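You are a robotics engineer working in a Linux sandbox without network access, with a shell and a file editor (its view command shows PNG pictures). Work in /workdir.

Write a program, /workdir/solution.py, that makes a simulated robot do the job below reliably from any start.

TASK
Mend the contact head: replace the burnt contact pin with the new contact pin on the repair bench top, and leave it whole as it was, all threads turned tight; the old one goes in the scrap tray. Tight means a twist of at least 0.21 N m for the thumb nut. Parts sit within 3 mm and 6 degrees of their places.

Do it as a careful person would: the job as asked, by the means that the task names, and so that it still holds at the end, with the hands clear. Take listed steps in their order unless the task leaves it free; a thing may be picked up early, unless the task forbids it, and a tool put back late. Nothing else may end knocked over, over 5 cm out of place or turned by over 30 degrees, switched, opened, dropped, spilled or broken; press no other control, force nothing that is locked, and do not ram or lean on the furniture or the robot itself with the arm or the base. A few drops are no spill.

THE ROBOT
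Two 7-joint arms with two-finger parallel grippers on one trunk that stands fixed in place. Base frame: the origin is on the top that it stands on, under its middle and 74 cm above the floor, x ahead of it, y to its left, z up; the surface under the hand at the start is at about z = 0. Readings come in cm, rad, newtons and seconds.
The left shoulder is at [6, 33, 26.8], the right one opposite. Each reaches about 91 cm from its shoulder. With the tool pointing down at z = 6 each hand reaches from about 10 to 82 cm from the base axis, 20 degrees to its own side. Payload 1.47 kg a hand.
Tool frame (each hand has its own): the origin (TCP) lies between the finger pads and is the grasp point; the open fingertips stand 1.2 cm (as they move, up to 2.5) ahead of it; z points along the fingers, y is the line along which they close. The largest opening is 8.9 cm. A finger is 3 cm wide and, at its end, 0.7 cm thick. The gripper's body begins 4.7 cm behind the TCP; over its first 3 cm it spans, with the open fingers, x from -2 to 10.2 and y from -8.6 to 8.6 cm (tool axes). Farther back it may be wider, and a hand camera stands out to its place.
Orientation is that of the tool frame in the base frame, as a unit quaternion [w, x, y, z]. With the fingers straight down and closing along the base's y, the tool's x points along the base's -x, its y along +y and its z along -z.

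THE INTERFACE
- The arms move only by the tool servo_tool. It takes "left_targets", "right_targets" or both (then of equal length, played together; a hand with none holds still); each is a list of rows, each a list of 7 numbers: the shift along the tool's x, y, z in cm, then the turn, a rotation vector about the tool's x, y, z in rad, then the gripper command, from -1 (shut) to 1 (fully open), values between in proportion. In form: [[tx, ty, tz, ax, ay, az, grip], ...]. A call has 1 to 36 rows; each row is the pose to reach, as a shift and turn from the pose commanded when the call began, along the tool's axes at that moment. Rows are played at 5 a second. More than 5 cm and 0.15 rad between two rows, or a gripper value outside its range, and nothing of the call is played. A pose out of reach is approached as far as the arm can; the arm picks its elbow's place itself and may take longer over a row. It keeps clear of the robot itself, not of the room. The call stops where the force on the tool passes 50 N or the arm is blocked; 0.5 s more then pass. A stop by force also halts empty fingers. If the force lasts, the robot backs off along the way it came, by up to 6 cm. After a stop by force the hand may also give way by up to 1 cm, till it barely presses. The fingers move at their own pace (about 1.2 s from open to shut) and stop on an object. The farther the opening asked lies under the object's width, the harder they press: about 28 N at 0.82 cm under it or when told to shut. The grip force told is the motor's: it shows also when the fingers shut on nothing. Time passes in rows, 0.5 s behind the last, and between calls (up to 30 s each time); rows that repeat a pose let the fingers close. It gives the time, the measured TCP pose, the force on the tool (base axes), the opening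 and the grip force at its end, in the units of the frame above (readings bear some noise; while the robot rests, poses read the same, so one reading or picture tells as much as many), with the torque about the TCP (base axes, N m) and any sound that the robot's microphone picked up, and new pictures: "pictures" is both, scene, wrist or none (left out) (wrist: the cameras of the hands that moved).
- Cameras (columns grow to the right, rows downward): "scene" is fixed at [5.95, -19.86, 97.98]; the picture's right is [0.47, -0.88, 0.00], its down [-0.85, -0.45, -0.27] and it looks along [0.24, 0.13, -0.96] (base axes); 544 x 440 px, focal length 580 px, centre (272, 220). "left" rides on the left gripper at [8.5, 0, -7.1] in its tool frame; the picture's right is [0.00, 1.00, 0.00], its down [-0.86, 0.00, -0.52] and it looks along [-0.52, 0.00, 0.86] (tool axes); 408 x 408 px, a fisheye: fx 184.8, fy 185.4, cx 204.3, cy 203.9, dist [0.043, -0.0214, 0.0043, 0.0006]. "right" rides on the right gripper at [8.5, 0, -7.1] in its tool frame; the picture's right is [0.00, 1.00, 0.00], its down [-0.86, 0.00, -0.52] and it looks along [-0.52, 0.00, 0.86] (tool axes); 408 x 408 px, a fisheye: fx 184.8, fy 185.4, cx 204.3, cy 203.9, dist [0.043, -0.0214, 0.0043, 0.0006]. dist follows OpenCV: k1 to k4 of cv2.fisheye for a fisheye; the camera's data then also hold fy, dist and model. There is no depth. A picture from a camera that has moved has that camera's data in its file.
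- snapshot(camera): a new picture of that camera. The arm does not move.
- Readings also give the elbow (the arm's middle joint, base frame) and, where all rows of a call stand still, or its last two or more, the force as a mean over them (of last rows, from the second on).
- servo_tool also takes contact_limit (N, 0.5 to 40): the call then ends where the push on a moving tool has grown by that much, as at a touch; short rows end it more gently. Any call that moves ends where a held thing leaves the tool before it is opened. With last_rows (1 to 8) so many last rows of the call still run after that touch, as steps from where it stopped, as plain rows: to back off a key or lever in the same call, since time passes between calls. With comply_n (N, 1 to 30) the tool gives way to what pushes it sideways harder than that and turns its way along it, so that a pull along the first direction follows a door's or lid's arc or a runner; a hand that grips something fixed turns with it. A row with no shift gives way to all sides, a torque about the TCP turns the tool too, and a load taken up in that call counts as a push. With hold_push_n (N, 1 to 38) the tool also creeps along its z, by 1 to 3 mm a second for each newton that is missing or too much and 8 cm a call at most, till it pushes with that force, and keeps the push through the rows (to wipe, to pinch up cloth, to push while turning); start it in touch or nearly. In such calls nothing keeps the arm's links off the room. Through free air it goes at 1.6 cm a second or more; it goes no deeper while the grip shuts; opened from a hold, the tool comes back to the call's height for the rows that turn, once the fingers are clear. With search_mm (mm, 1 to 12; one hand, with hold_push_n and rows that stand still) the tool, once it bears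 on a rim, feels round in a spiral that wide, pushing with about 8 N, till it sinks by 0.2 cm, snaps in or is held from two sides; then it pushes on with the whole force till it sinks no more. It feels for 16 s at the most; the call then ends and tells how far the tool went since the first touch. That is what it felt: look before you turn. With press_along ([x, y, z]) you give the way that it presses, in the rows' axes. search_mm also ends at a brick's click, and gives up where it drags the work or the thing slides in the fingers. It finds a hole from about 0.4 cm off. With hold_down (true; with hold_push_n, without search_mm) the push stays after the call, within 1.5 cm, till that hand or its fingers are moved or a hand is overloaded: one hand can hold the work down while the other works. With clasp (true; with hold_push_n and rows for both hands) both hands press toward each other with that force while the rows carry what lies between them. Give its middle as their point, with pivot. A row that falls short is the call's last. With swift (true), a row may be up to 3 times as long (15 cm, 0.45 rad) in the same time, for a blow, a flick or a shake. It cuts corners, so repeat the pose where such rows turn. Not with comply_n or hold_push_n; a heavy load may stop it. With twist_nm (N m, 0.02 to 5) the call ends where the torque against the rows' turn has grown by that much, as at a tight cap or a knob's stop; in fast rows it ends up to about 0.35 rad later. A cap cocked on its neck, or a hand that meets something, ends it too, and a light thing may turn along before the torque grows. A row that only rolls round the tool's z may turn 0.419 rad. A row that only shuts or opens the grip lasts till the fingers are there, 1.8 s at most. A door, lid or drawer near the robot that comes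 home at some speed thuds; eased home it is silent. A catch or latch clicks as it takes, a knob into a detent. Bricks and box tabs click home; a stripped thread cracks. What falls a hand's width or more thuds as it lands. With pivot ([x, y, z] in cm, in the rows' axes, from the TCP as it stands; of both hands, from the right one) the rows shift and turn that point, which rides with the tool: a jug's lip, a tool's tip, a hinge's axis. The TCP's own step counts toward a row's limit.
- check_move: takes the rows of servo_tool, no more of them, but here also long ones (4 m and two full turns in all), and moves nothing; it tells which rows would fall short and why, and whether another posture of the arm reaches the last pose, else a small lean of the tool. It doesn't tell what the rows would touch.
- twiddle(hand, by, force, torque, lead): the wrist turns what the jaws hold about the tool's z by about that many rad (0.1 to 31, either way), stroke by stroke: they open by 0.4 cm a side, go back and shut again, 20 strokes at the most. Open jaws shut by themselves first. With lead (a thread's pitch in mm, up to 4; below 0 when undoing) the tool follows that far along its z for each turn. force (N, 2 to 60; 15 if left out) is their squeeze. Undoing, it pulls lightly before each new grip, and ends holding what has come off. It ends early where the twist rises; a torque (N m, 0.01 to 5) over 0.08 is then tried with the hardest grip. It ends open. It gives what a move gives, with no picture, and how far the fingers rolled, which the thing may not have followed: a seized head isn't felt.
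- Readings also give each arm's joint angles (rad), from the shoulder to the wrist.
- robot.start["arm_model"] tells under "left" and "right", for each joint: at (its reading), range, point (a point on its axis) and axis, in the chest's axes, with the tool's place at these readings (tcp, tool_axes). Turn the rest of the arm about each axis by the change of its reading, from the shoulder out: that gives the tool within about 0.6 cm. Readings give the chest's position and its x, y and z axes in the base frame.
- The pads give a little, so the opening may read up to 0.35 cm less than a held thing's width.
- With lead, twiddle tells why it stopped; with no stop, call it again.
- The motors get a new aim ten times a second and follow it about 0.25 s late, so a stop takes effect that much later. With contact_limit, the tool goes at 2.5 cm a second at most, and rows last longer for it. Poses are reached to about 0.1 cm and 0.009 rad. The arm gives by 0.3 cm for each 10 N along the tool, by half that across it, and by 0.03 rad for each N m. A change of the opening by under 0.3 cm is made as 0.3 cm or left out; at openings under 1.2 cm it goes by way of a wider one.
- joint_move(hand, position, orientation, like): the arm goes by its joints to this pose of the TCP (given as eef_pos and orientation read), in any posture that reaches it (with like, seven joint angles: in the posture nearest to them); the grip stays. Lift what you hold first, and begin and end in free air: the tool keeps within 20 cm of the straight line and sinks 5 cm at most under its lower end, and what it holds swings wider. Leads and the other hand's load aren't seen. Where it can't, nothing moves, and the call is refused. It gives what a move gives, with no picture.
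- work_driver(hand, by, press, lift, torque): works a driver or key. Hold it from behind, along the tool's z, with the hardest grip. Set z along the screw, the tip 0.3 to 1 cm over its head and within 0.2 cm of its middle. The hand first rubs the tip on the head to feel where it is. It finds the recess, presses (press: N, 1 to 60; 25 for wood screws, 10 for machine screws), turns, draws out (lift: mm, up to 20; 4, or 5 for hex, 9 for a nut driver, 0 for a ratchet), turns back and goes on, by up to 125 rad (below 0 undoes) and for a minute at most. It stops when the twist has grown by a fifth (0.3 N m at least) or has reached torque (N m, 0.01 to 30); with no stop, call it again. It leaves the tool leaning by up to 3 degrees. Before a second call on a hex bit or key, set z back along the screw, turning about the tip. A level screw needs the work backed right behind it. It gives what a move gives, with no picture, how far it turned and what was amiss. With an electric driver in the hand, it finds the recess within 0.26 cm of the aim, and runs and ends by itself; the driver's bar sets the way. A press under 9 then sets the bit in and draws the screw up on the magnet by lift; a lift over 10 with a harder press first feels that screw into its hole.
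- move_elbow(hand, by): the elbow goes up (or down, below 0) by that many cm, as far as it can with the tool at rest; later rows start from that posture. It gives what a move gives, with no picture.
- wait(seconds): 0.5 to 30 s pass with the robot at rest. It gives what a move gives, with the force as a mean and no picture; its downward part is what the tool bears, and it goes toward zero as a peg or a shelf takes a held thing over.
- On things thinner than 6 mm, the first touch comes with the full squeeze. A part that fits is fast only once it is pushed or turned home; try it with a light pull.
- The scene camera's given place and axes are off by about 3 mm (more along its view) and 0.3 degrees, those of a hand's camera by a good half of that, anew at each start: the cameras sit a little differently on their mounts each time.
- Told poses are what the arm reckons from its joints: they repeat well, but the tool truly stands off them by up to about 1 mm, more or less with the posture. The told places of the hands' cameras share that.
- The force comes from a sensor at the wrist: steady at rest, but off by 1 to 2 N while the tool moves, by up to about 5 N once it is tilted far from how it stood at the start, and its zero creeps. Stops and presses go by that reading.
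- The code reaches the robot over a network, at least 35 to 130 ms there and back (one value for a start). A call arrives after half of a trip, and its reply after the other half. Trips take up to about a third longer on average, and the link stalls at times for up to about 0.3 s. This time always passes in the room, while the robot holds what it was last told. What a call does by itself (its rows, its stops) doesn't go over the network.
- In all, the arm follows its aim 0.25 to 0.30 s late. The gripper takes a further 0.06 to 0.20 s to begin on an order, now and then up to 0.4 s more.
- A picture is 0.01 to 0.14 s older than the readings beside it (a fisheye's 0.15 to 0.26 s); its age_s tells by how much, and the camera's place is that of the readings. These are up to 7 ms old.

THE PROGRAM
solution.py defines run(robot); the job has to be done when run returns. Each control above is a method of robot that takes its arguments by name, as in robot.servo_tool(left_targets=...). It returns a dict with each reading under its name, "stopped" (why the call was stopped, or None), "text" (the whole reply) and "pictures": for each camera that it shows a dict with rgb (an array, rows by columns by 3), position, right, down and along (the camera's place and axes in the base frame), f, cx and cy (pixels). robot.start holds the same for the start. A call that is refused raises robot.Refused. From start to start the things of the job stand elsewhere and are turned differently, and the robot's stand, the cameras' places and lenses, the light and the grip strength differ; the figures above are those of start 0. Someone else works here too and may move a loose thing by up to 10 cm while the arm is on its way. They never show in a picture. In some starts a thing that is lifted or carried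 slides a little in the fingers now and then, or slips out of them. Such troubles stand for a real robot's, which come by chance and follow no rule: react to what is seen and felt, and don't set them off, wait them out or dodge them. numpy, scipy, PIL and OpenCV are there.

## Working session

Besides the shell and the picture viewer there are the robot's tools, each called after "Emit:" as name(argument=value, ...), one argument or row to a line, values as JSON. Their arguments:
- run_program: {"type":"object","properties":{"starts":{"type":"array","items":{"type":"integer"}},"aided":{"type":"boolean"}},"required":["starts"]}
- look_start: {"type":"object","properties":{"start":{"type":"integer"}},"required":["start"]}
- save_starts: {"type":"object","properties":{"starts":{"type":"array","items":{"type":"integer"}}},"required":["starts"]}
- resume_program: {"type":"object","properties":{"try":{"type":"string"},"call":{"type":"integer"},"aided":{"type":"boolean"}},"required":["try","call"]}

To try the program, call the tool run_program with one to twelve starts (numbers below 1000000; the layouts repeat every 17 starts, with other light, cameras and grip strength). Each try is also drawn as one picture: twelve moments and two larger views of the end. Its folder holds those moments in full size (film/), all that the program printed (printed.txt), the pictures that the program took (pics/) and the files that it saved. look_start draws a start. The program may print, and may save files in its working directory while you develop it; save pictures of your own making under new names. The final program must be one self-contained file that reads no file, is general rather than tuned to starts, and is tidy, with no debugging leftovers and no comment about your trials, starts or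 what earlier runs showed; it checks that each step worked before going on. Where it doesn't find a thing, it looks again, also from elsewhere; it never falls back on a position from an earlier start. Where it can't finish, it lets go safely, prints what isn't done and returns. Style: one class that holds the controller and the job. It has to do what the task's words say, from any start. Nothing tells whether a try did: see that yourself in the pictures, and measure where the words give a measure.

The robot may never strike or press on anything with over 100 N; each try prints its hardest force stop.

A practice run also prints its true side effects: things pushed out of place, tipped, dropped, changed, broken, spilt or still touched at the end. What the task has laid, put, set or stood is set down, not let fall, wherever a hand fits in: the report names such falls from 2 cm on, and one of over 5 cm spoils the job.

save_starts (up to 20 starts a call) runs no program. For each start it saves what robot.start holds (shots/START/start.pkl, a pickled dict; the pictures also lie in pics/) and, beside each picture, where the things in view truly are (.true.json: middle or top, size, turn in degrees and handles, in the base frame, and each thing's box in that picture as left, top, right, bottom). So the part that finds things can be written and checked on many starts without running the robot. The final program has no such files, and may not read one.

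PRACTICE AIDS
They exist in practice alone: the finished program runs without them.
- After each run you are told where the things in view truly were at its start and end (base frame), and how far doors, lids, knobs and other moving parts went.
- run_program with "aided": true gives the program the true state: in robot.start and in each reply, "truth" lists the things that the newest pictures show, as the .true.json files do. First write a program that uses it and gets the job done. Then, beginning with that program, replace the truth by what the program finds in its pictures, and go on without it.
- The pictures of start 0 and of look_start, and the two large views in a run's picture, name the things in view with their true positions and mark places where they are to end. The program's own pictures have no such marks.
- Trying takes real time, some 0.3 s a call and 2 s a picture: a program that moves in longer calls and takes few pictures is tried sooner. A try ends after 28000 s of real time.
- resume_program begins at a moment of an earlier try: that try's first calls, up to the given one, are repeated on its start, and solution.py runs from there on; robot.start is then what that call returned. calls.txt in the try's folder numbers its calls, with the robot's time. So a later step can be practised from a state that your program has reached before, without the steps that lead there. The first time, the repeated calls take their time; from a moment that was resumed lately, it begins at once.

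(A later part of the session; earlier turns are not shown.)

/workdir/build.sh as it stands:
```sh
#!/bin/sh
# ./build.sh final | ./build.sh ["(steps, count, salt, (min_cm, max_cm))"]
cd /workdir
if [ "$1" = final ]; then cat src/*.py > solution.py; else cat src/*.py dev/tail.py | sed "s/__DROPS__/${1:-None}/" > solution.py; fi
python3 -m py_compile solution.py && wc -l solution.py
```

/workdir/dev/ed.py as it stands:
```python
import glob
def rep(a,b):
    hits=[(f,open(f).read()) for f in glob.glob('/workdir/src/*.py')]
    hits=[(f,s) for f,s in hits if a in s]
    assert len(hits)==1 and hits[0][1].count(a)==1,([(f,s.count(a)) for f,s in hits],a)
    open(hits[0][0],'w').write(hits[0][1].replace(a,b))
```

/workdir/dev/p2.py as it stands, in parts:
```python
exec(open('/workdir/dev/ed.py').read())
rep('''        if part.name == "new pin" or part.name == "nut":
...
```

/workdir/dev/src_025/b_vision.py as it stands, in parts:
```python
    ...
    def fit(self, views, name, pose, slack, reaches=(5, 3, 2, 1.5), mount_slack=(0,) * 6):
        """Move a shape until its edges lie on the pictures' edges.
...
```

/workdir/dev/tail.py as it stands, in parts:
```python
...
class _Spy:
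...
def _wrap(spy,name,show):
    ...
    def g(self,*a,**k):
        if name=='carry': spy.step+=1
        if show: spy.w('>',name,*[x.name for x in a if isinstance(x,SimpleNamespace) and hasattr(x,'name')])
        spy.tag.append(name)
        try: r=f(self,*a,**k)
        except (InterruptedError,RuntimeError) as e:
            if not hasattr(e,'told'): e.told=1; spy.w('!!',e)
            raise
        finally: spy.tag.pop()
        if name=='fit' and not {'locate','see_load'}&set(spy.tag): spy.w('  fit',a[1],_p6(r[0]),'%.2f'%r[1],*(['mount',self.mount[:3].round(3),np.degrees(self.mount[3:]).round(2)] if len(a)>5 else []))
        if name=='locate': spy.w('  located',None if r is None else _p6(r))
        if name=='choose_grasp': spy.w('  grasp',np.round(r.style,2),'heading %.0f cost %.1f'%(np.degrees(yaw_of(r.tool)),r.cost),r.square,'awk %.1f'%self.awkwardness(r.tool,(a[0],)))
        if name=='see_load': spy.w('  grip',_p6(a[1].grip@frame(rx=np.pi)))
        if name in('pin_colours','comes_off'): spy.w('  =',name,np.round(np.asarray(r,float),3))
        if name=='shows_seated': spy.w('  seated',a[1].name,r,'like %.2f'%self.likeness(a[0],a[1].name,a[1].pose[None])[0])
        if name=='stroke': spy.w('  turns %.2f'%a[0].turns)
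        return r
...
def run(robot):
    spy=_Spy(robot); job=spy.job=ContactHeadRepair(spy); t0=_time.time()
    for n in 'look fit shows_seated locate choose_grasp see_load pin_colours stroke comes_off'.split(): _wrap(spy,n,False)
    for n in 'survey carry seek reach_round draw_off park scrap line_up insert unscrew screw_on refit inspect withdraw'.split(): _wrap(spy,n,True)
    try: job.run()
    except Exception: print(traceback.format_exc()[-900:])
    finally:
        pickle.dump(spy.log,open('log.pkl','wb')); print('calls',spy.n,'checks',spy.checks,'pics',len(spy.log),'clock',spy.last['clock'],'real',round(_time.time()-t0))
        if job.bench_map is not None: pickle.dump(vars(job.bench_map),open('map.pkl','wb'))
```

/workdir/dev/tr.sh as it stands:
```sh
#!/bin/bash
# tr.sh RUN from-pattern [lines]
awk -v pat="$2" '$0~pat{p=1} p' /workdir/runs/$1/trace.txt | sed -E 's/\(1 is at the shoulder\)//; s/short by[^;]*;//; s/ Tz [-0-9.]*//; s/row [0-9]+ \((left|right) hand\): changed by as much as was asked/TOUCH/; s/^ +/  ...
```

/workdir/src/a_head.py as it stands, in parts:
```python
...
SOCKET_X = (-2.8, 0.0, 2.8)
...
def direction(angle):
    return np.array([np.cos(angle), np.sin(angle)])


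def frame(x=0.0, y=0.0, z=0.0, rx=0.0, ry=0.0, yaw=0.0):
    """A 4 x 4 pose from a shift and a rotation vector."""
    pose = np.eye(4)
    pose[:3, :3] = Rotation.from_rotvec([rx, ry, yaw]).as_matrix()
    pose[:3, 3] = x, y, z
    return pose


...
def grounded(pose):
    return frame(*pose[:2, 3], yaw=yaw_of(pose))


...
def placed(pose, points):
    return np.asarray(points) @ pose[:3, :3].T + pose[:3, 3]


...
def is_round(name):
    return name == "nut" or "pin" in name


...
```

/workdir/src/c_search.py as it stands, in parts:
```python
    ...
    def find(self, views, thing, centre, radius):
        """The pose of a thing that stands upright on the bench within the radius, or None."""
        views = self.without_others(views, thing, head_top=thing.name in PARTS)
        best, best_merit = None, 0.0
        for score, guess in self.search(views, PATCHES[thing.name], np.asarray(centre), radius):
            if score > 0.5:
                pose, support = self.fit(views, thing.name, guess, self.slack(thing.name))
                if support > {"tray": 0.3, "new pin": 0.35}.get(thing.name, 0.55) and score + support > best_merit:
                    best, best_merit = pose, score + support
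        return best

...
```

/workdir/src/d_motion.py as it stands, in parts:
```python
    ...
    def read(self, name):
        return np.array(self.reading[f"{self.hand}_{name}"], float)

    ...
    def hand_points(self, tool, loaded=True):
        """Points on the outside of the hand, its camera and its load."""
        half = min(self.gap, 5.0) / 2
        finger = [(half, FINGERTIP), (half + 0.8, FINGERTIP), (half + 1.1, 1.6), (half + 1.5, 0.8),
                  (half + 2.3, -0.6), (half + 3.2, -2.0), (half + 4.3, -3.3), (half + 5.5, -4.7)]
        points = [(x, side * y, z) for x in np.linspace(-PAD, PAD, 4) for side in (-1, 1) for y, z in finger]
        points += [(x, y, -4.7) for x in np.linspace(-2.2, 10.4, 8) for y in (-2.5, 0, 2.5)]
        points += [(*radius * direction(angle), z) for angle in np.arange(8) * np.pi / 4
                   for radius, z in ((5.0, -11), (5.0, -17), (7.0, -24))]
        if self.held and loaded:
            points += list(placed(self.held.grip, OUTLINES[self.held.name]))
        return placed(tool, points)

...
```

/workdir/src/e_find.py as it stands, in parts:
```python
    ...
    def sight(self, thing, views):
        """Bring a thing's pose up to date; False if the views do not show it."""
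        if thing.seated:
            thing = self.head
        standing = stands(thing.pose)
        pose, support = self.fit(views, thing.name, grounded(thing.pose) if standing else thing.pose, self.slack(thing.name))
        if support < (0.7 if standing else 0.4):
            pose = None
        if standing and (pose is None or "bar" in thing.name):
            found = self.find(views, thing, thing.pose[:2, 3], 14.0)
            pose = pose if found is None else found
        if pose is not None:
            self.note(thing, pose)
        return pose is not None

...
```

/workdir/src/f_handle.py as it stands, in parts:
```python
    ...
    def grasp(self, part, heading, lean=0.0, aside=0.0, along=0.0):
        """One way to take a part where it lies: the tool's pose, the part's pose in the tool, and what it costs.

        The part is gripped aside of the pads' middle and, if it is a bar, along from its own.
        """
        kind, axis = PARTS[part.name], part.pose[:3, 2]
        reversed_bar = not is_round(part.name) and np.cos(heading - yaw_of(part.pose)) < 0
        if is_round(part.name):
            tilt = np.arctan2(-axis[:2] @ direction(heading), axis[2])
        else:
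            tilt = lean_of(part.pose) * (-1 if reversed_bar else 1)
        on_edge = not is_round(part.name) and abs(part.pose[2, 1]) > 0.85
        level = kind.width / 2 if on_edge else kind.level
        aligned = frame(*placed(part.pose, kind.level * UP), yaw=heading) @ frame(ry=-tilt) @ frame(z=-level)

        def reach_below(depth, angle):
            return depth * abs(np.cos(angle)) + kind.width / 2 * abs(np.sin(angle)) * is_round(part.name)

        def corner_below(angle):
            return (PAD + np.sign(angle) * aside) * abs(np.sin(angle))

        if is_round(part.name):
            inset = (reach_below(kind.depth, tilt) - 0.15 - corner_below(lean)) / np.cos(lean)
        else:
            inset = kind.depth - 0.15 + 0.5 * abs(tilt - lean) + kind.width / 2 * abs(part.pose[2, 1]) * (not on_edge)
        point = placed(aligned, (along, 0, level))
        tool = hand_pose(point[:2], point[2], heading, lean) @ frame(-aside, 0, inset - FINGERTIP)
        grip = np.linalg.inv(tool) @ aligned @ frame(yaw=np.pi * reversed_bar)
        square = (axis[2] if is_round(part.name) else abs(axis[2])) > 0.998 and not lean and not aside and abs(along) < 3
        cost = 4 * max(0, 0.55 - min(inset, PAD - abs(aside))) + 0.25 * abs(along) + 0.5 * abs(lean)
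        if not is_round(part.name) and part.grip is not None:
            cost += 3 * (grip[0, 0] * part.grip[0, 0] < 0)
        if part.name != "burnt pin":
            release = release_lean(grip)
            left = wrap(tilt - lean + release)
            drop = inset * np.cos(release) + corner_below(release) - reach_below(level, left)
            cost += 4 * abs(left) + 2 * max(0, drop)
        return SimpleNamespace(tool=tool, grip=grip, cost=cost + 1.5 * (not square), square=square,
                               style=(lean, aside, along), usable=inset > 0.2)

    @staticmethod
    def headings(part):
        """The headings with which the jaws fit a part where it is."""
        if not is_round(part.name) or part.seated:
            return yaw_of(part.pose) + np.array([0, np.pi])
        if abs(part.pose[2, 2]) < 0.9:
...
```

```bash
cd /workdir && cat > /tmp/e.py <<'E'
exec(open('/workdir/dev/ed.py').read())
rep('''        points += [(*radius * direction(angle), z) for angle in np.arange(8) * np.pi / 4
                   for radius, z in ((5.0, -11), (5.0, -17), (7.0, -24))]
''','''        points += [(*np.interp(-z, (7, 10, 17, 24), (4, 5, 5, 7)) * direction(angle), z)
                   for angle in np.arange(10) * np.pi / 5 for z in np.linspace(-7, -24, 8)]
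''')
rep('''        if is_round(part.name):
            inset = (reach_below(kind.depth, tilt) - 0.15 - corner_below(lean)) / np.cos(lean)
        else:
            inset = kind.depth - 0.15 + 0.5 * abs(tilt - lean) + kind.width / 2 * abs(part.pose[2, 1]) * (not on_edge)
        point = placed(aligned, (along, 0, level))
''','''        point = placed(aligned, (along, 0, level))
        if is_round(part.name):
            inset = (reach_below(kind.depth, tilt) - 0.15 - corner_below(lean)) / np.cos(lean)
        else:
            inset = kind.depth - 0.15 + 0.5 * abs(tilt - lean) + kind.width / 2 * abs(part.pose[2, 1]) * (not on_edge)
            inset = min(inset, (point[2] - 0.1 - corner_below(lean)) / np.cos(lean))
''')
rep('''    @staticmethod
    def slack(name):
        """How far a thing at rest may be off a rough pose."""
        return 1, 1, 0 if name == "tray" else 0.04, 0, 0, 0.1
''','''    def fit_resting(self, views, name, guess):
        """Fit a thing that is at rest near a guess; a bar also one hole along each way, as it fits nearly as well there."""
        slack = (1, 1, 0 if name == "tray" else 0.04, 0, 0, 0.1)
        shifts = SOCKET_X if "bar" in name else (0.0,)
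        return max((self.fit(views, name, guess @ frame(x), slack) for x in shifts), key=lambda found: found[1])
''')
rep("pose, support = self.fit(views, thing.name, guess, self.slack(thing.name))","pose, support = self.fit_resting(views, thing.name, guess)")
rep('''        pose, support = self.fit(views, thing.name, grounded(thing.pose) if standing else thing.pose, self.slack(thing.name))
        if support < (0.7 if standing else 0.4):
            pose = None
        if standing and (pose is None or "bar" in thing.name):
            found = self.find(views, thing, thing.pose[:2, 3], 14.0)
            pose = pose if found is None else found
''','''        pose, support = self.fit_resting(views, thing.name, grounded(thing.pose) if standing else thing.pose)
        if support < (0.7 if standing else 0.4):
            pose = self.find(views, thing, thing.pose[:2, 3], 14.0) if standing else None
''')
s=open('/workdir/dev/tail.py').read()
s=s.replace("""        if name=='fit' and not {'locate','see_load'}&set(spy.tag): spy.w""","""        if name=='fit_resting' or name=='fit' and not {'locate','see_load','fit_resting'}&set(spy.tag): spy.w""").replace("'look fit shows","'look fit fit_resting shows")
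open('/workdir/dev/tail.py','w').write(s)
E
python3 /tmp/e.py; grep -n "self.slack" src/*.py; ./build.sh "([0,1,2,3,4,4,5,5,6,7,8,9],3,2,(1,40))"
```

```text
1569 solution.py
```

Emit:
run_program(
  starts=[1,10,12,13,14,21,22,24,25,32,33,36],
  aided=true,
)

```text
start 1: the program ran to its end; ended at 1425 s after 932 calls; force stops 0; side effects: none; picture: runs/027_start1/film.png
truly, at the start (base frame, cm): contact pin middle [24.0, -15.8, 6.3], turned -45.0 degrees; contact pin middle [26.0, -17.8, 6.3], turned -45.0 degrees; contact pin middle [45.1, -17.3, 3.1], turned -164.0 degrees; guide bar middle [26.0, -17.8, 6.1], turned -45.0 degrees; clamp bar middle [26.0, -17.8, 7.0], turned -45.0 degrees; thumb nut middle [20.6, -12.4, 8.1], turned -45.0 degrees; thumb nut middle [31.4, -23.2, 8.1], turned -45.0 degrees; burnt contact pin middle [28.0, -19.8, 6.3], turned -45.0 degrees; scrap tray top [19.0, 4.8, 0.4], turned -45.0 degrees; leaflet middle [44.3, 6.0, 13.3], turned -50.0 degrees; contact head body middle [26.0, -17.8, 4.6], turned -45.0 degrees; scrap tray middle [19.0, 4.8, 1.3], turned -45.0 degrees
truly, at the end (base frame, cm): contact pin middle [24.1, -16.0, 6.3], turned -45.0 degrees; contact pin middle [26.0, -17.9, 6.3], turned -45.0 degrees; contact pin middle [28.0, -19.9, 6.3], turned -32.0 degrees; guide bar middle [26.0, -17.9, 6.1], turned -45.0 degrees; clamp bar middle [26.1, -17.9, 7.0], turned -45.0 degrees; thumb nut middle [20.7, -12.5, 8.1], turned -12.0 degrees; thumb nut middle [31.4, -23.3, 8.1], turned -11.0 degrees; burnt contact pin middle [21.2, 5.9, 1.2], turned 115.0 degrees; scrap tray top [19.0, 5.1, 0.4], turned -45.0 degrees; contact head body middle [26.1, -17.9, 4.6], turned -45.0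 degrees; scrap tray middle [19.0, 5.1, 1.3], turned -45.0 degrees; leaflet middle [44.4, 6.0, 13.3], turned -50.0 degrees
injected drop nut step 1 [32.88, -6.4, 2.4]
the nut slipped out of the fingers; trying again
injected drop guide bar step 3 [43.89, -25.47, 14.53]
the guide bar slipped out of the fingers; trying again
injected drop burnt pin step 4 [27.4, -9.82, 18.19]
the burnt pin slipped out of the fingers; trying again
the burnt pin slipped out of the fingers; trying again
the new pin slipped out of the fingers; trying again
the contact head is mended
calls 932 checks 194 pics 129 clock 1425.3 real 1945

start 10: the program ran to its end; ended at 485 s after 396 calls; force stops 0; side effects: none; picture: runs/027_start10/film.png
truly, at the start (base frame, cm): contact pin middle [24.0, -15.8, 6.3], turned -45.0 degrees; contact pin middle [26.0, -17.8, 6.3], turned -45.0 degrees; contact pin middle [38.2, -14.9, 3.1], turned -25.0 degrees; guide bar middle [26.0, -17.8, 6.1], turned -45.0 degrees; clamp bar middle [26.0, -17.8, 7.0], turned -45.0 degrees; thumb nut middle [20.6, -12.4, 8.1], turned -45.0 degrees; thumb nut middle [31.4, -23.2, 8.1], turned -45.0 degrees; burnt contact pin middle [28.0, -19.8, 6.3], turned -45.0 degrees; scrap tray top [19.0, 4.8, 0.4], turned -45.0 degrees; leaflet middle [56.7, 2.1, 13.3], turned -44.0 degrees; contact head body middle [26.0, -17.8, 4.6], turned -45.0 degrees; scrap tray middle [19.0, 4.8, 1.3], turned -45.0 degrees
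truly, at the end (base frame, cm): contact pin middle [24.1, -15.8, 6.3], turned -45.0 degrees; contact pin middle [26.0, -17.8, 6.3], turned -45.0 degrees; contact pin middle [38.2, -14.9, 3.1], turned -25.0 degrees; guide bar middle [26.0, -17.8, 6.1], turned -45.0 degrees; clamp bar middle [26.0, -17.8, 7.0], turned -45.0 degrees; thumb nut middle [30.3, 39.1, 1.5], turned -131.0 degrees; thumb nut middle [36.1, -30.7, 0.8], turned -151.0 degrees; burnt contact pin middle [28.0, -19.8, 6.3], turned -45.0 degrees; scrap tray top [19.0, 4.8, 0.4], turned -45.0 degrees; scrap tray middle [19.0, 4.8, 1.3], turned -45.0 degrees; leaflet middle [56.7, 2.2, 13.3], turned -44.0 degrees; contact head body middle [26.0, -17.8, 4.6], turned -45.0 degrees
injected drop nut step 1 [29.9, -3.33, 2.44]
the nut slipped out of the fingers; trying again
the nut slipped out of the fingers; trying again
stopped: the arm cannot get to the nut
not done: take off the nut; take off the clamp bar; take off the guide bar; put the burnt pin in the tray; fit the new pin; fit the guide bar; fit the clamp bar; screw the nut tight; screw the nut tight
calls 396 checks 165 pics 38 clock 484.8 real 768

start 12: the program ran to its end; ended at 1296 s after 873 calls; force stops 0; side effects: none; picture: runs/027_start12/film.png
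truly, at the start (base frame, cm): contact pin middle [24.0, -15.8, 6.3], turned -45.0 degrees; contact pin middle [26.0, -17.8, 6.3], turned -45.0 degrees; contact pin middle [38.8, -24.2, 3.1], turned 22.0 degrees; guide bar middle [26.0, -17.8, 6.1], turned -45.0 degrees; clamp bar middle [26.0, -17.8, 7.0], turned -45.0 degrees; thumb nut middle [20.6, -12.4, 8.1], turned -45.0 degrees; thumb nut middle [31.4, -23.2, 8.1], turned -45.0 degrees; burnt contact pin middle [28.0, -19.8, 6.3], turned -45.0 degrees; scrap tray top [19.0, 4.8, 0.4], turned -45.0 degrees; leaflet middle [46.7, 0.9, 13.3], turned -46.0 degrees; contact head body middle [26.0, -17.8, 4.6], turned -45.0 degrees; scrap tray middle [19.0, 4.8, 1.3], turned -45.0 degrees
truly, at the end (base frame, cm): contact pin middle [23.9, -16.0, 6.3], turned -45.0 degrees; contact pin middle [25.9, -17.9, 6.3], turned -45.0 degrees; contact pin middle [27.9, -19.9, 6.3], turned 31.0 degrees; guide bar middle [26.0, -17.9, 6.1], turned -44.0 degrees; clamp bar middle [26.0, -17.9, 7.0], turned -45.0 degrees; thumb nut middle [20.5, -12.6, 8.1], turned 0.0 degrees; thumb nut middle [31.3, -23.3, 8.1], turned -62.0 degrees; burnt contact pin middle [18.9, 4.8, 3.5], turned 0.0 degrees; scrap tray top [19.0, 4.8, 0.4], turned -45.0 degrees; contact head body middle [25.9, -18.0, 4.6], turned -45.0 degrees; leaflet middle [46.7, 0.9, 13.3], turned -46.0 degrees; scrap tray middle [19.0, 4.8, 1.3], turned -45.0 degrees
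injected drop nut step 0 [32.43, -24.65, 14.84]
the nut slipped out of the fingers; trying again
the fingers met something over the nut; trying again
injected drop new pin step 5 [27.96, -19.88, 17.78]
the new pin slipped out of the fingers; trying again
injected drop clamp bar step 7 [25.88, -17.98, 14.56]
the clamp bar slipped out of the fingers; trying again
the contact head is mended
calls 873 checks 200 pics 115 clock 1296.1 real 1718

start 13: the program ran to its end; ended at 708 s after 478 calls; force stops 0; side effects: ch burnt was dropped, not set down; picture: runs/027_start13/film.png
truly, at the start (base frame, cm): contact pin middle [20.8, 16.8, 6.3], turned -90.0 degrees; contact pin middle [20.8, 14.0, 6.3], turned -90.0 degrees; contact pin middle [23.6, -9.3, 3.1], turned -167.0 degrees; guide bar middle [20.8, 14.0, 6.1], turned -90.0 degrees; clamp bar middle [20.8, 14.0, 7.0], turned -90.0 degrees; thumb nut middle [20.8, 21.6, 8.1], turned -90.0 degrees; thumb nut middle [20.8, 6.4, 8.1], turned -90.0 degrees; burnt contact pin middle [20.8, 11.2, 6.3], turned -90.0 degrees; scrap tray top [31.8, 35.0, 0.4], turned -90.0 degrees; leaflet middle [55.3, 19.9, 13.3], turned -95.0 degrees; scrap tray middle [31.8, 35.0, 1.3], turned -90.0 degrees; contact head body middle [20.8, 14.0, 4.6], turned -90.0 degrees
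truly, at the end (base frame, cm): contact pin middle [20.8, 16.8, 6.3], turned -90.0 degrees; contact pin middle [20.8, 14.0, 6.3], turned -90.0 degrees; contact pin middle [23.6, -9.3, 3.1], turned -167.0 degrees; guide bar middle [37.3, 51.6, 0.5], turned 1.0 degrees; clamp bar middle [28.3, -16.0, 0.4], turned -156.0 degrees; thumb nut middle [34.6, 21.5, 0.8], turned -102.0 degrees; thumb nut middle [34.3, 7.8, 0.8], turned -100.0 degrees; burnt contact pin middle [31.8, 22.3, 0.8], turned 125.0 degrees; scrap tray top [32.0, 36.1, 0.4], turned -88.0 degrees; scrap tray middle [32.0, 36.1, 1.3], turned -88.0 degrees; contact head body middle [20.8, 14.0, 4.6], turned -90.0 degrees; leaflet middle [55.3, 19.9, 13.3], turned -95.0 degrees
injected drop burnt pin step 4 [31.72, 32.12, 18.12]
the burnt pin slipped out of the fingers; trying again
the fingers met something over the burnt pin; trying again
the fingers met something over the burnt pin; trying again
the fingers met something over the burnt pin; trying again
the fingers met something over the burnt pin; trying again
the fingers met something over the burnt pin; trying again
the fingers met something over the burnt pin; trying again
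the fingers met something over the burnt pin; trying again
stopped: the burnt pin cannot be handled
not done: put the burnt pin in the tray; fit the new pin; fit the guide bar; fit the clamp bar; screw the nut tight; screw the nut tight
calls 478 checks 111 pics 62 clock 708.2 real 908

start 14: the program ran to its end; ended at 1296 s after 786 calls; force stops 0; side effects: none; picture: runs/027_start14/film.png
truly, at the start (base frame, cm): contact pin middle [24.0, -15.8, 6.3], turned -45.0 degrees; contact pin middle [26.0, -17.8, 6.3], turned -45.0 degrees; contact pin middle [35.2, -8.6, 3.1], turned 141.0 degrees; guide bar middle [26.0, -17.8, 6.1], turned -45.0 degrees; clamp bar middle [26.0, -17.8, 7.0], turned -45.0 degrees; thumb nut middle [20.6, -12.4, 8.1], turned -45.0 degrees; thumb nut middle [31.4, -23.2, 8.1], turned -45.0 degrees; burnt contact pin middle [28.0, -19.8, 6.3], turned -45.0 degrees; scrap tray top [19.0, 4.8, 0.4], turned -45.0 degrees; leaflet middle [56.8, 1.0, 13.3], turned -48.0 degrees; contact head body middle [26.0, -17.8, 4.6], turned -45.0 degrees; scrap tray middle [19.0, 4.8, 1.3], turned -45.0 degrees
truly, at the end (base frame, cm): contact pin middle [24.0, -15.8, 6.3], turned -45.0 degrees; contact pin middle [26.0, -17.8, 6.3], turned -45.0 degrees; contact pin middle [28.0, -19.7, 6.3], turned 129.0 degrees; guide bar middle [26.0, -17.8, 6.1], turned -45.0 degrees; clamp bar middle [26.0, -17.7, 7.0], turned -45.0 degrees; thumb nut middle [20.6, -12.4, 8.1], turned 58.0 degrees; thumb nut middle [31.4, -23.1, 8.1], turned 35.0 degrees; burnt contact pin middle [19.2, 4.9, 3.5], turned 1.0 degrees; scrap tray top [19.0, 4.8, 0.4], turned -45.0 degrees; contact head body middle [26.0, -17.8, 4.6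], turned -45.0 degrees; scrap tray middle [19.0, 4.8, 1.3], turned -45.0 degrees; leaflet middle [56.8, 1.0, 13.3], turned -48.0 degrees
injected drop guide bar step 3 [38.9, -15.43, 14.63]
the guide bar slipped out of the fingers; trying again
something is in the way; trying again
something is in the way; trying again
something is in the way; trying again
injected drop new pin step 5 [40.57, -7.23, 15.35]
the new pin slipped out of the fingers; trying again
injected drop clamp bar step 7 [25.9, -17.67, 12.01]
the clamp bar slipped out of the fingers; trying again
the contact head is mended
calls 786 checks 149 pics 109 clock 1296.2 real 1719

start 21: the program ran to its end; ended at 1237 s after 760 calls; force stops 0; side effects: none; picture: runs/027_start21/film.png
truly, at the start (base frame, cm): contact pin middle [26.6, 18.4, 6.3], turned -135.0 degrees; contact pin middle [24.6, 16.4, 6.3], turned -135.0 degrees; contact pin middle [18.8, -14.6, 3.1], turned -23.0 degrees; guide bar middle [24.6, 16.4, 6.1], turned -135.0 degrees; clamp bar middle [24.6, 16.4, 7.0], turned -135.0 degrees; thumb nut middle [30.0, 21.8, 8.1], turned -135.0 degrees; thumb nut middle [19.2, 11.0, 8.1], turned -135.0 degrees; burnt contact pin middle [22.6, 14.4, 6.3], turned -135.0 degrees; scrap tray top [47.2, 23.5, 0.4], turned -135.0 degrees; leaflet middle [54.8, 1.5, 13.3], turned -147.0 degrees; scrap tray middle [47.2, 23.5, 1.3], turned -135.0 degrees; contact head body middle [24.6, 16.4, 4.6], turned -135.0 degrees
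truly, at the end (base frame, cm): contact pin middle [26.5, 18.4, 6.3], turned -135.0 degrees; contact pin middle [24.6, 16.4, 6.3], turned -135.0 degrees; contact pin middle [22.6, 14.4, 6.3], turned 83.0 degrees; guide bar middle [24.6, 16.4, 6.1], turned -135.0 degrees; clamp bar middle [24.6, 16.4, 7.0], turned -135.0 degrees; thumb nut middle [30.0, 21.8, 8.1], turned -123.0 degrees; thumb nut middle [19.2, 11.1, 8.1], turned -3.0 degrees; burnt contact pin middle [47.2, 23.3, 3.5], turned -112.0 degrees; scrap tray top [47.2, 23.5, 0.4], turned -135.0 degrees; contact head body middle [24.6, 16.4, 4.6], turned -135.0 degrees; scrap tray middle [47.2, 23.5, 1.3], turned -135.0 degrees; leaflet middle [54.8, 1.5, 13.3], turned -147.0 degrees
injected drop new pin step 5 [22.67, -5.29, 17.83]
the new pin slipped out of the fingers; trying again
injected drop guide bar step 6 [26.24, 17.93, 14.69]
the guide bar slipped out of the fingers; trying again
injected drop clamp bar step 7 [35.02, 34.5, 14.65]
the clamp bar slipped out of the fingers; trying again
the contact head is mended
calls 760 checks 158 pics 98 clock 1236.8 real 1651

start 22: the program ran to its end; ended at 1135 s after 734 calls; force stops 0; side effects: none; picture: runs/027_start22/film.png
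truly, at the start (base frame, cm): contact pin middle [24.0, -15.8, 6.3], turned -45.0 degrees; contact pin middle [26.0, -17.8, 6.3], turned -45.0 degrees; contact pin middle [40.8, -25.9, 3.1], turned -115.0 degrees; guide bar middle [26.0, -17.8, 6.1], turned -45.0 degrees; clamp bar middle [26.0, -17.8, 7.0], turned -45.0 degrees; thumb nut middle [20.6, -12.4, 8.1], turned -45.0 degrees; thumb nut middle [31.4, -23.2, 8.1], turned -45.0 degrees; burnt contact pin middle [28.0, -19.8, 6.3], turned -45.0 degrees; scrap tray top [19.0, 4.8, 0.4], turned -45.0 degrees; leaflet middle [54.2, -1.0, 13.3], turned -53.0 degrees; contact head body middle [26.0, -17.8, 4.6], turned -45.0 degrees; scrap tray middle [19.0, 4.8, 1.3], turned -45.0 degrees
truly, at the end (base frame, cm): contact pin middle [23.9, -16.0, 6.3], turned -45.0 degrees; contact pin middle [25.9, -18.0, 6.3], turned -45.0 degrees; contact pin middle [27.9, -20.0, 6.3], turned -30.0 degrees; guide bar middle [25.9, -18.0, 6.1], turned -45.0 degrees; clamp bar middle [25.9, -17.9, 7.0], turned -45.0 degrees; thumb nut middle [20.5, -12.6, 8.1], turned 18.0 degrees; thumb nut middle [31.3, -23.4, 8.1], turned -110.0 degrees; burnt contact pin middle [18.9, 4.8, 3.5], turned -35.0 degrees; scrap tray top [19.0, 4.8, 0.4], turned -45.0 degrees; contact head body middle [25.9, -18.0, 4.6], turned -45.0 degrees; scrap tray middle [19.0, 4.8, 1.3], turned -45.0 degrees; leaflet middle [54.2, -1.0, 13.3], turned -53.0 degrees
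injected drop nut step 1 [31.06, -5.22, 12.33]
the nut slipped out of the fingers; trying again
injected drop burnt pin step 4 [18.93, 4.5, 14.33]
the burnt pin slipped out of the fingers; trying again
injected drop nut step 8 [35.59, -29.98, 14.64]
the nut slipped out of the fingers; trying again
the contact head is mended
calls 734 checks 137 pics 101 clock 1135.2 real 1580

start 24: the program ran to its end; ended at 901 s after 943 calls; force stops 0; side effects: none; picture: runs/027_start24/film.png
truly, at the start (base frame, cm): contact pin middle [17.0, -8.8, 6.3], turned -45.0 degrees; contact pin middle [18.9, -10.8, 6.3], turned -45.0 degrees; contact pin middle [33.0, -20.2, 3.1], turned 129.0 degrees; guide bar middle [18.9, -10.8, 6.1], turned -45.0 degrees; clamp bar middle [18.9, -10.8, 7.0], turned -45.0 degrees; thumb nut middle [13.6, -5.4, 8.1], turned -45.0 degrees; thumb nut middle [24.3, -16.1, 8.1], turned -45.0 degrees; burnt contact pin middle [20.9, -12.7, 6.3], turned -45.0 degrees; leaflet middle [44.1, 5.7, 13.3], turned -51.0 degrees; contact head body middle [18.9, -10.8, 4.6], turned -45.0 degrees
truly, at the end (base frame, cm): contact pin middle [16.9, -8.9, 6.3], turned -45.0 degrees; contact pin middle [18.9, -10.9, 6.3], turned -45.0 degrees; contact pin middle [20.8, -12.9, 6.3], turned -152.0 degrees; guide bar middle [18.9, -10.8, 6.1], turned -45.0 degrees; clamp bar middle [18.9, -10.8, 7.0], turned -45.0 degrees; thumb nut middle [24.1, 1.9, 0.8], turned -82.0 degrees; thumb nut middle [17.2, -32.0, 0.8], turned 131.0 degrees; burnt contact pin middle [11.9, 11.8, 3.5], turned -23.0 degrees; scrap tray top [11.9, 11.9, 0.4], turned -45.0 degrees; contact head body middle [18.9, -10.9, 4.6], turned -45.0 degrees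; leaflet middle [44.1, 5.7, 13.3], turned -51.0 degrees
injected drop guide bar step 3 [18.84, -10.96, 12.65]
the guide bar slipped out of the fingers; trying again
injected drop burnt pin step 4 [12.11, 11.53, 13.64]
the burnt pin slipped out of the fingers; trying again
injected drop new pin step 5 [20.82, -12.91, 10.01]
the new pin slipped out of the fingers; trying again
the guide bar slipped out of the fingers; trying again
the guide bar slipped out of the fingers; trying again
the nut slipped out of the fingers; trying again
stopped: the arm cannot get to the nut
not done: screw the nut tight; screw the nut tight
calls 943 checks 452 pics 87 clock 900.8 real 1306

start 25: the program ran to its end; ended at 960 s after 617 calls; force stops 0; side effects: none; picture: runs/027_start25/film.png
truly, at the start (base frame, cm): contact pin middle [15.8, 11.8, 6.3], turned -90.0 degrees; contact pin middle [15.8, 9.0, 6.3], turned -90.0 degrees; contact pin middle [23.5, -22.7, 3.1], turned 78.0 degrees; guide bar middle [15.8, 9.0, 6.1], turned -90.0 degrees; clamp bar middle [15.8, 9.0, 7.0], turned -90.0 degrees; thumb nut middle [15.8, 16.6, 8.1], turned -90.0 degrees; thumb nut middle [15.8, 1.4, 8.1], turned -90.0 degrees; burnt contact pin middle [15.8, 6.2, 6.3], turned -90.0 degrees; scrap tray top [26.8, 30.0, 0.4], turned -90.0 degrees; leaflet middle [52.1, 1.2, 13.3], turned -90.0 degrees; scrap tray middle [26.8, 30.0, 1.3], turned -90.0 degrees; contact head body middle [15.8, 9.0, 4.6], turned -90.0 degrees
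truly, at the end (base frame, cm): contact pin middle [15.8, 11.8, 6.3], turned -90.0 degrees; contact pin middle [15.8, 9.0, 6.3], turned -90.0 degrees; contact pin middle [15.8, 6.2, 6.3], turned -60.0 degrees; guide bar middle [15.8, 8.9, 6.1], turned -90.0 degrees; clamp bar middle [15.8, 9.0, 7.0], turned -90.0 degrees; thumb nut middle [15.8, 16.6, 8.1], turned -18.0 degrees; thumb nut middle [15.8, 1.4, 8.1], turned -85.0 degrees; burnt contact pin middle [27.6, 32.0, 1.2], turned -17.0 degrees; scrap tray top [26.8, 30.0, 0.4], turned -90.0 degrees; contact head body middle [15.8, 9.0, 4.6], turned -90.0 degrees; scrap tray middle [26.8, 30.0, 1.3], turned -90.0 degrees; leaflet middle [52.1, 1.2, 13.3], turned -90.0 degrees
injected drop burnt pin step 4 [24.07, 14.94, 18.15]
the burnt pin slipped out of the fingers; trying again
injected drop new pin step 5 [16.7, 3.69, 17.88]
the new pin slipped out of the fingers; trying again
the contact head is mended
calls 617 checks 111 pics 85 clock 960.3 real 1380

start 32: the program ran to its end; ended at 970 s after 749 calls; force stops 0; side effects: none; picture: runs/027_start32/film.png
truly, at the start (base frame, cm): contact pin middle [20.8, -3.2, 6.3], turned -90.0 degrees; contact pin middle [20.8, -6.0, 6.3], turned -90.0 degrees; contact pin middle [10.7, -13.5, 3.1], turned -143.0 degrees; guide bar middle [20.8, -6.0, 6.1], turned -90.0 degrees; clamp bar middle [20.8, -6.0, 7.0], turned -90.0 degrees; thumb nut middle [20.8, 1.6, 8.1], turned -90.0 degrees; thumb nut middle [20.8, -13.6, 8.1], turned -90.0 degrees; burnt contact pin middle [20.8, -8.8, 6.3], turned -90.0 degrees; scrap tray top [34.1, -12.9, 0.4], turned 91.0 degrees; leaflet middle [54.4, -11.0, 13.3], turned -89.0 degrees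; scrap tray middle [34.1, -12.9, 1.3], turned 91.0 degrees; contact head body middle [20.8, -6.0, 4.6], turned -90.0 degrees
truly, at the end (base frame, cm): contact pin middle [20.9, -3.3, 6.3], turned -90.0 degrees; contact pin middle [20.9, -6.1, 6.3], turned -90.0 degrees; contact pin middle [20.9, -8.8, 6.3], turned 149.0 degrees; guide bar middle [20.9, -6.0, 6.1], turned -90.0 degrees; clamp bar middle [20.9, -6.1, 7.0], turned -90.0 degrees; thumb nut middle [22.6, 10.5, 0.8], turned -156.0 degrees; thumb nut middle [43.4, 41.0, 0.8], turned 138.0 degrees; burnt contact pin middle [34.4, -13.2, 3.5], turned -112.0 degrees; scrap tray top [34.3, -13.2, 0.4], turned 92.0 degrees; contact head body middle [20.8, -6.1, 4.6], turned -90.0 degrees; scrap tray middle [34.3, -13.2, 1.3], turned 92.0 degrees
injected drop nut step 0 [34.47, 1.37, 14.77]
the nut slipped out of the fingers; trying again
the nut slipped out of the fingers; trying again
injected drop nut step 1 [22.45, 10.47, 4.41]
the nut slipped out of the fingers; trying again
injected drop clamp bar step 7 [29.3, 10.02, 14.6]
the clamp bar slipped out of the fingers; trying again
the nut slipped out of the fingers; trying again
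stopped: the arm cannot get to the nut
not done: screw the nut tight; screw the nut tight
calls 749 checks 204 pics 100 clock 969.8 real 1288

start 33: the program ran to its end; ended at 1013 s after 644 calls; force stops 0; side effects: none; picture: runs/027_start33/film.png
truly, at the start (base frame, cm): contact pin middle [20.8, -3.2, 6.3], turned -90.0 degrees; contact pin middle [20.8, -6.0, 6.3], turned -90.0 degrees; contact pin middle [27.8, -36.6, 3.1], turned 114.0 degrees; guide bar middle [20.8, -6.0, 6.1], turned -90.0 degrees; clamp bar middle [20.8, -6.0, 7.0], turned -90.0 degrees; thumb nut middle [20.8, 1.6, 8.1], turned -90.0 degrees; thumb nut middle [20.8, -13.6, 8.1], turned -90.0 degrees; burnt contact pin middle [20.8, -8.8, 6.3], turned -90.0 degrees; scrap tray top [36.6, -12.7, 0.4], turned -117.0 degrees; leaflet middle [56.9, -0.7, 13.3], turned -92.0 degrees; scrap tray middle [36.6, -12.7, 1.3], turned -117.0 degrees; contact head body middle [20.8, -6.0, 4.6], turned -90.0 degrees
truly, at the end (base frame, cm): contact pin middle [20.9, -3.4, 6.3], turned -91.0 degrees; contact pin middle [20.8, -6.2, 6.3], turned -90.0 degrees; contact pin middle [20.8, -8.9, 6.3], turned 103.0 degrees; guide bar middle [20.9, -6.1, 6.1], turned -91.0 degrees; clamp bar middle [20.8, -6.1, 7.0], turned -91.0 degrees; thumb nut middle [20.9, 1.5, 8.1], turned -22.0 degrees; thumb nut middle [20.8, -13.7, 8.1], turned 112.0 degrees; burnt contact pin middle [36.7, -12.6, 3.5], turned -112.0 degrees; scrap tray top [36.6, -12.7, 0.4], turned -117.0 degrees; contact head body middle [20.8, -6.1, 4.6], turned -90.0 degrees; scrap tray middle [36.6, -12.7, 1.3], turned -117.0 degrees; leaflet middle [56.9, -0.7, 13.3], turned -92.0 degrees
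injected drop new pin step 5 [29.38, -30.15, 17.77]
the new pin slipped out of the fingers; trying again
injected drop nut step 8 [20.8, -13.7, 11.11]
the nut slipped out of the fingers; trying again
the nut is caught; trying again
the contact head is mended
calls 644 checks 114 pics 87 clock 1013.4 real 1385

start 36: the program ran to its end; ended at 1306 s after 866 calls; force stops 0; side effects: none; picture: runs/027_start36/film.png
truly, at the start (base frame, cm): contact pin middle [20.8, 16.8, 6.3], turned -90.0 degrees; contact pin middle [20.8, 14.0, 6.3], turned -90.0 degrees; contact pin middle [19.0, -16.0, 3.1], turned 9.0 degrees; guide bar middle [20.8, 14.0, 6.1], turned -90.0 degrees; clamp bar middle [20.8, 14.0, 7.0], turned -90.0 degrees; thumb nut middle [20.8, 21.6, 8.1], turned -90.0 degrees; thumb nut middle [20.8, 6.4, 8.1], turned -90.0 degrees; burnt contact pin middle [20.8, 11.2, 6.3], turned -90.0 degrees; scrap tray top [31.8, 35.0, 0.4], turned -90.0 degrees; leaflet middle [56.1, 21.9, 13.3], turned -91.0 degrees; scrap tray middle [31.8, 35.0, 1.3], turned -90.0 degrees; contact head body middle [20.8, 14.0, 4.6], turned -90.0 degrees
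truly, at the end (base frame, cm): contact pin middle [20.8, 16.8, 6.3], turned -90.0 degrees; contact pin middle [20.8, 14.0, 6.3], turned -90.0 degrees; contact pin middle [20.8, 11.2, 6.3], turned -129.0 degrees; guide bar middle [20.8, 13.9, 6.1], turned -90.0 degrees; clamp bar middle [20.7, 14.1, 7.0], turned -90.0 degrees; thumb nut middle [20.8, 21.6, 8.1], turned -40.0 degrees; thumb nut middle [20.8, 6.4, 8.1], turned -30.0 degrees; burnt contact pin middle [31.8, 35.0, 3.5], turned -22.0 degrees; scrap tray top [31.8, 35.0, 0.4], turned -90.0 degrees; contact head body middle [20.8, 14.0, 4.6], turned -90.0 degrees; scrap tray middle [31.8, 35.0, 1.3], turned -90.0 degrees; leaflet middle [56.1, 21.9, 13.3], turned -91.0 degrees
injected drop new pin step 5 [20.74, 11.17, 17.78]
the new pin slipped out of the fingers; trying again
the new pin slipped out of the fingers; trying again
the new pin slipped out of the fingers; trying again
injected drop nut step 9 [21.44, 21.38, 14.58]
the nut slipped out of the fingers; trying again
the contact head is mended
calls 866 checks 190 pics 111 clock 1305.9 real 1785
```

```bash
cd /workdir && cat > dev/slips.py <<'E'
import sys,glob,re
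for d in sorted(glob.glob('/workdir/runs/%s_start*'%sys.argv[1]),key=lambda d:int(d.split('start')[1])):
    T=open(d+'/trace.txt').read().split('\n'); g=''
    for i,l in enumerate(T):
        if ' grasp [' in l: g=l.strip()
        if 'slipped out' in l and not any('INJECTED' in x for x in T[i-3:i]):
            srv=[x.strip() for x in T[i-4:i] if 'servo' in x][-1]
            ctx=[x.strip() for x in T[:i] if x.strip().startswith('>')][-1]
            print(d.split('start')[1],ctx,'|',g[6:50],'|',re.sub(r' Tz \S+| J5-7 \S+ \S+ \S+| F \[.*?\]','',srv)[:110])
E
python3 dev/slips.py 027; python3 dev/slips.py 026;  python3 dev/slips.py 025
```

```text
1 > scrap burnt pin | [-0.49  1.    0.  ] heading -78 cost 2.5 Fal | #378 600 servo 20 [44.87, -16.17, 15.74] gap 0.0 23.1  row 8 (right hand): the held thing left the tool ('hear
1 > park new pin | [-0.49  1.    0.  ] heading 23 cost 2.3 Fals | #522 786 servo 19 [52.07, -22.67, 16.38] gap 0.0 23.1  row 5 (right hand): the held thing left the tool
10 > park nut | [0. 0. 0.] heading -113 cost 0.0 True awk 0. | #182 305 servo 21 [38.54, -6.37, 12.35] gap 1.96 0.0  row 5 (right hand): the held thing left the tool ('heard
24 > draw_off guide bar | [0. 0. 0.] heading 93 cost 0.8 True awk 0.3 | #394 589 servo 5 [51.96, -30.44, 4.13] gap 2.39 0.1  row 5 (right hand): the held thing left the tool
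24 > insert guide bar | [0. 0. 0.] heading 93 cost 0.8 True awk 0.5 | #437 649 servo 17 [48.9, -28.58, 14.62] gap 2.39 0.1  row 6 (right hand): the held thing left the tool
24 > insert nut | [0. 0. 0.] heading -45 cost 0.0 True awk 0.1 | #571 811 servo 36 [32.67, -24.65, 14.6] gap 2.03 0.0  row 12 (right hand): the held thing left the tool ('hear
32 > park nut | [ 1.08 -1.    0.  ] heading -68 cost 9.1 Fal | #126 190 servo 34 [37.53, 4.9, 13.55] gap 0.0 21.7  row 4 (right hand): the held thing left the tool
32 > park nut | [-0.49 -0.75  0.  ] heading -100 cost 2.8 Fa | #609 870 servo 31 [34.41, 3.22, 15.56] gap 0.0 14.3  row 29 (right hand): the held thing left the tool ('heard
36 > park new pin | [-0.49  1.    0.  ] heading 15 cost 2.5 Fals | #378 573 servo 35 [22.07, -10.97, 16.21] gap 0.0 21.0  row 5 (left hand): the held thing left the tool
36 > park new pin | [-0.49  1.    0.  ] heading 8 cost 2.5 False | #426 643 servo 18 [22.31, -12.36, 9.15] gap 0.0 22.6  row 16 (left hand): the held thing left the tool
5 > insert guide bar | [0. 0. 0.] heading -2 cost 0.8 True awk 0.1 | #381 583 servo 24 [34.93, -20.85, 14.73] gap 2.4 0.0  row 17 (right hand): the held thing left the tool
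24 > park guide bar | [0. 0. 0.] heading 135 cost 0.8 True awk 0.6 | #173 294 servo 13 [35.01, -17.44, 13.62] gap 2.44 0.1  row 7 (right hand): the held thing left the tool
25 > insert new pin | [0. 0. 0.] heading -90 cost 0.0 True awk 0.2 | #221 370 servo 12 [21.76, -14.53, 16.71] gap 0.21 0.0  row 6 (left hand): the held thing left the tool ('heard
33 > scrap burnt pin | [0. 0. 0.] heading 90 cost 0.0 True awk 0.4 | #252 411 servo 18 [36.75, -12.74, 17.28] gap 0.26 0.0  row 4 (right hand): the held thing left the tool ('hear
```

```bash
cd /workdir && dev/tr.sh 027_start13 "INJECTED" 600 "fit \|PIC\|checks\| servo 1 " | grep -A0 "TRUE\|located\|grasp\|TOUCH\|!!" | grep -v "^--" | cut -c1-130 | head -36
```

```text
 !! the burnt pin slipped out of the fingers
 TRUE thumb nut [34.4, 21.5, 0.8] -102.0 0 [0.0, 1.5]
 TRUE burnt contact pin [31.8, 22.3, 0.8] 0 95 [-0.6, 2.3]
 TRUE scrap tray [32.0, 36.1, 1.3] 0 0 [0.0, 2.5]
 located [29.07 20.77 1.03|yaw -149.1 tilt 94.3]
 located [29.06 20.79 1.04|yaw -149.6 tilt 94.3]
 grasp [ 0. -1.  0.] heading -150 cost 1.7 False awk 20.3
 #251 416 servo 4 [32.11, 22.56, 3.97] F [-0.1, -0.4, 1.2] gap 2.68 0.0 J5-7 -0.1 0.4 -2.18  TOUCH
 !! the fingers met something over the burnt pin
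 located [29.05 20.80 1.02|yaw -149.6 tilt 94.3]
 grasp [0. 1. 0.] heading 30 cost 1.7 False awk 20.3
 #288 463 servo 4 [32.09, 22.57, 3.94] F [-0.2, 0.3, 1.2] gap 2.68 0.0 J5-7 0.5 0.5 0.58  TOUCH
 !! the fingers met something over the burnt pin
 located [29.06 20.80 1.03|yaw -149.5 tilt 94.3]
 grasp [ 0.49 -1.    0.  ] heading 30 cost 2.5 False awk 23.6
 #326 516 servo 4 [33.01, 22.94, 4.39] F [0.3, 0.2, 1.6] gap 2.72 0.2 J5-7 -1.3 0.4 2.19  TOUCH
 !! the fingers met something over the burnt pin
 located [29.08 20.81 1.05|yaw -149.7 tilt 94.3]
 grasp [ 0. -1.  0.] heading -150 cost 1.7 False awk 25.1
 #365 564 servo 4 [32.26, 22.57, 4.02] F [0.2, 0.3, 0.9] gap 2.72 0.2 J5-7 -1.3 1.1 -1.36  TOUCH
 !! the fingers met something over the burnt pin
 located [29.10 20.82 1.05|yaw -149.4 tilt 94.3]
 grasp [0. 1. 0.] heading 31 cost 1.7 False awk 27.6
 #402 610 servo 4 [32.15, 22.54, 3.95] F [-0.5, 0.1, 1.2] gap 2.68 0.0 J5-7 -0.3 0.4 1.12  TOUCH
 !! the fingers met something over the burnt pin
 located [29.20 20.61 1.02|yaw -147.3 tilt 94.3]
 grasp [ 0. -1.  0.] heading -147 cost 1.7 False awk 30.1
 #439 657 servo 4 [32.29, 22.47, 4.0] F [0.1, 0.4, 1.0] gap 2.68 0.1 J5-7 -1.2 1.0 -1.33  TOUCH
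 !! the fingers met something over the burnt pin
 located [29.23 20.62 1.02|yaw -146.6 tilt 94.3]
 grasp [ 0.49 -1.    0.  ] heading 33 cost 2.5 False awk 31.1
 #476 704 servo 4 [32.95, 23.05, 4.36] F [-0.1, 1.0, 0.9] gap 2.68 0.1 J5-7 -1.2 0.4 2.20  TOUCH
 !! the fingers met something over the burnt pin
 !! the burnt pin cannot be handled
```

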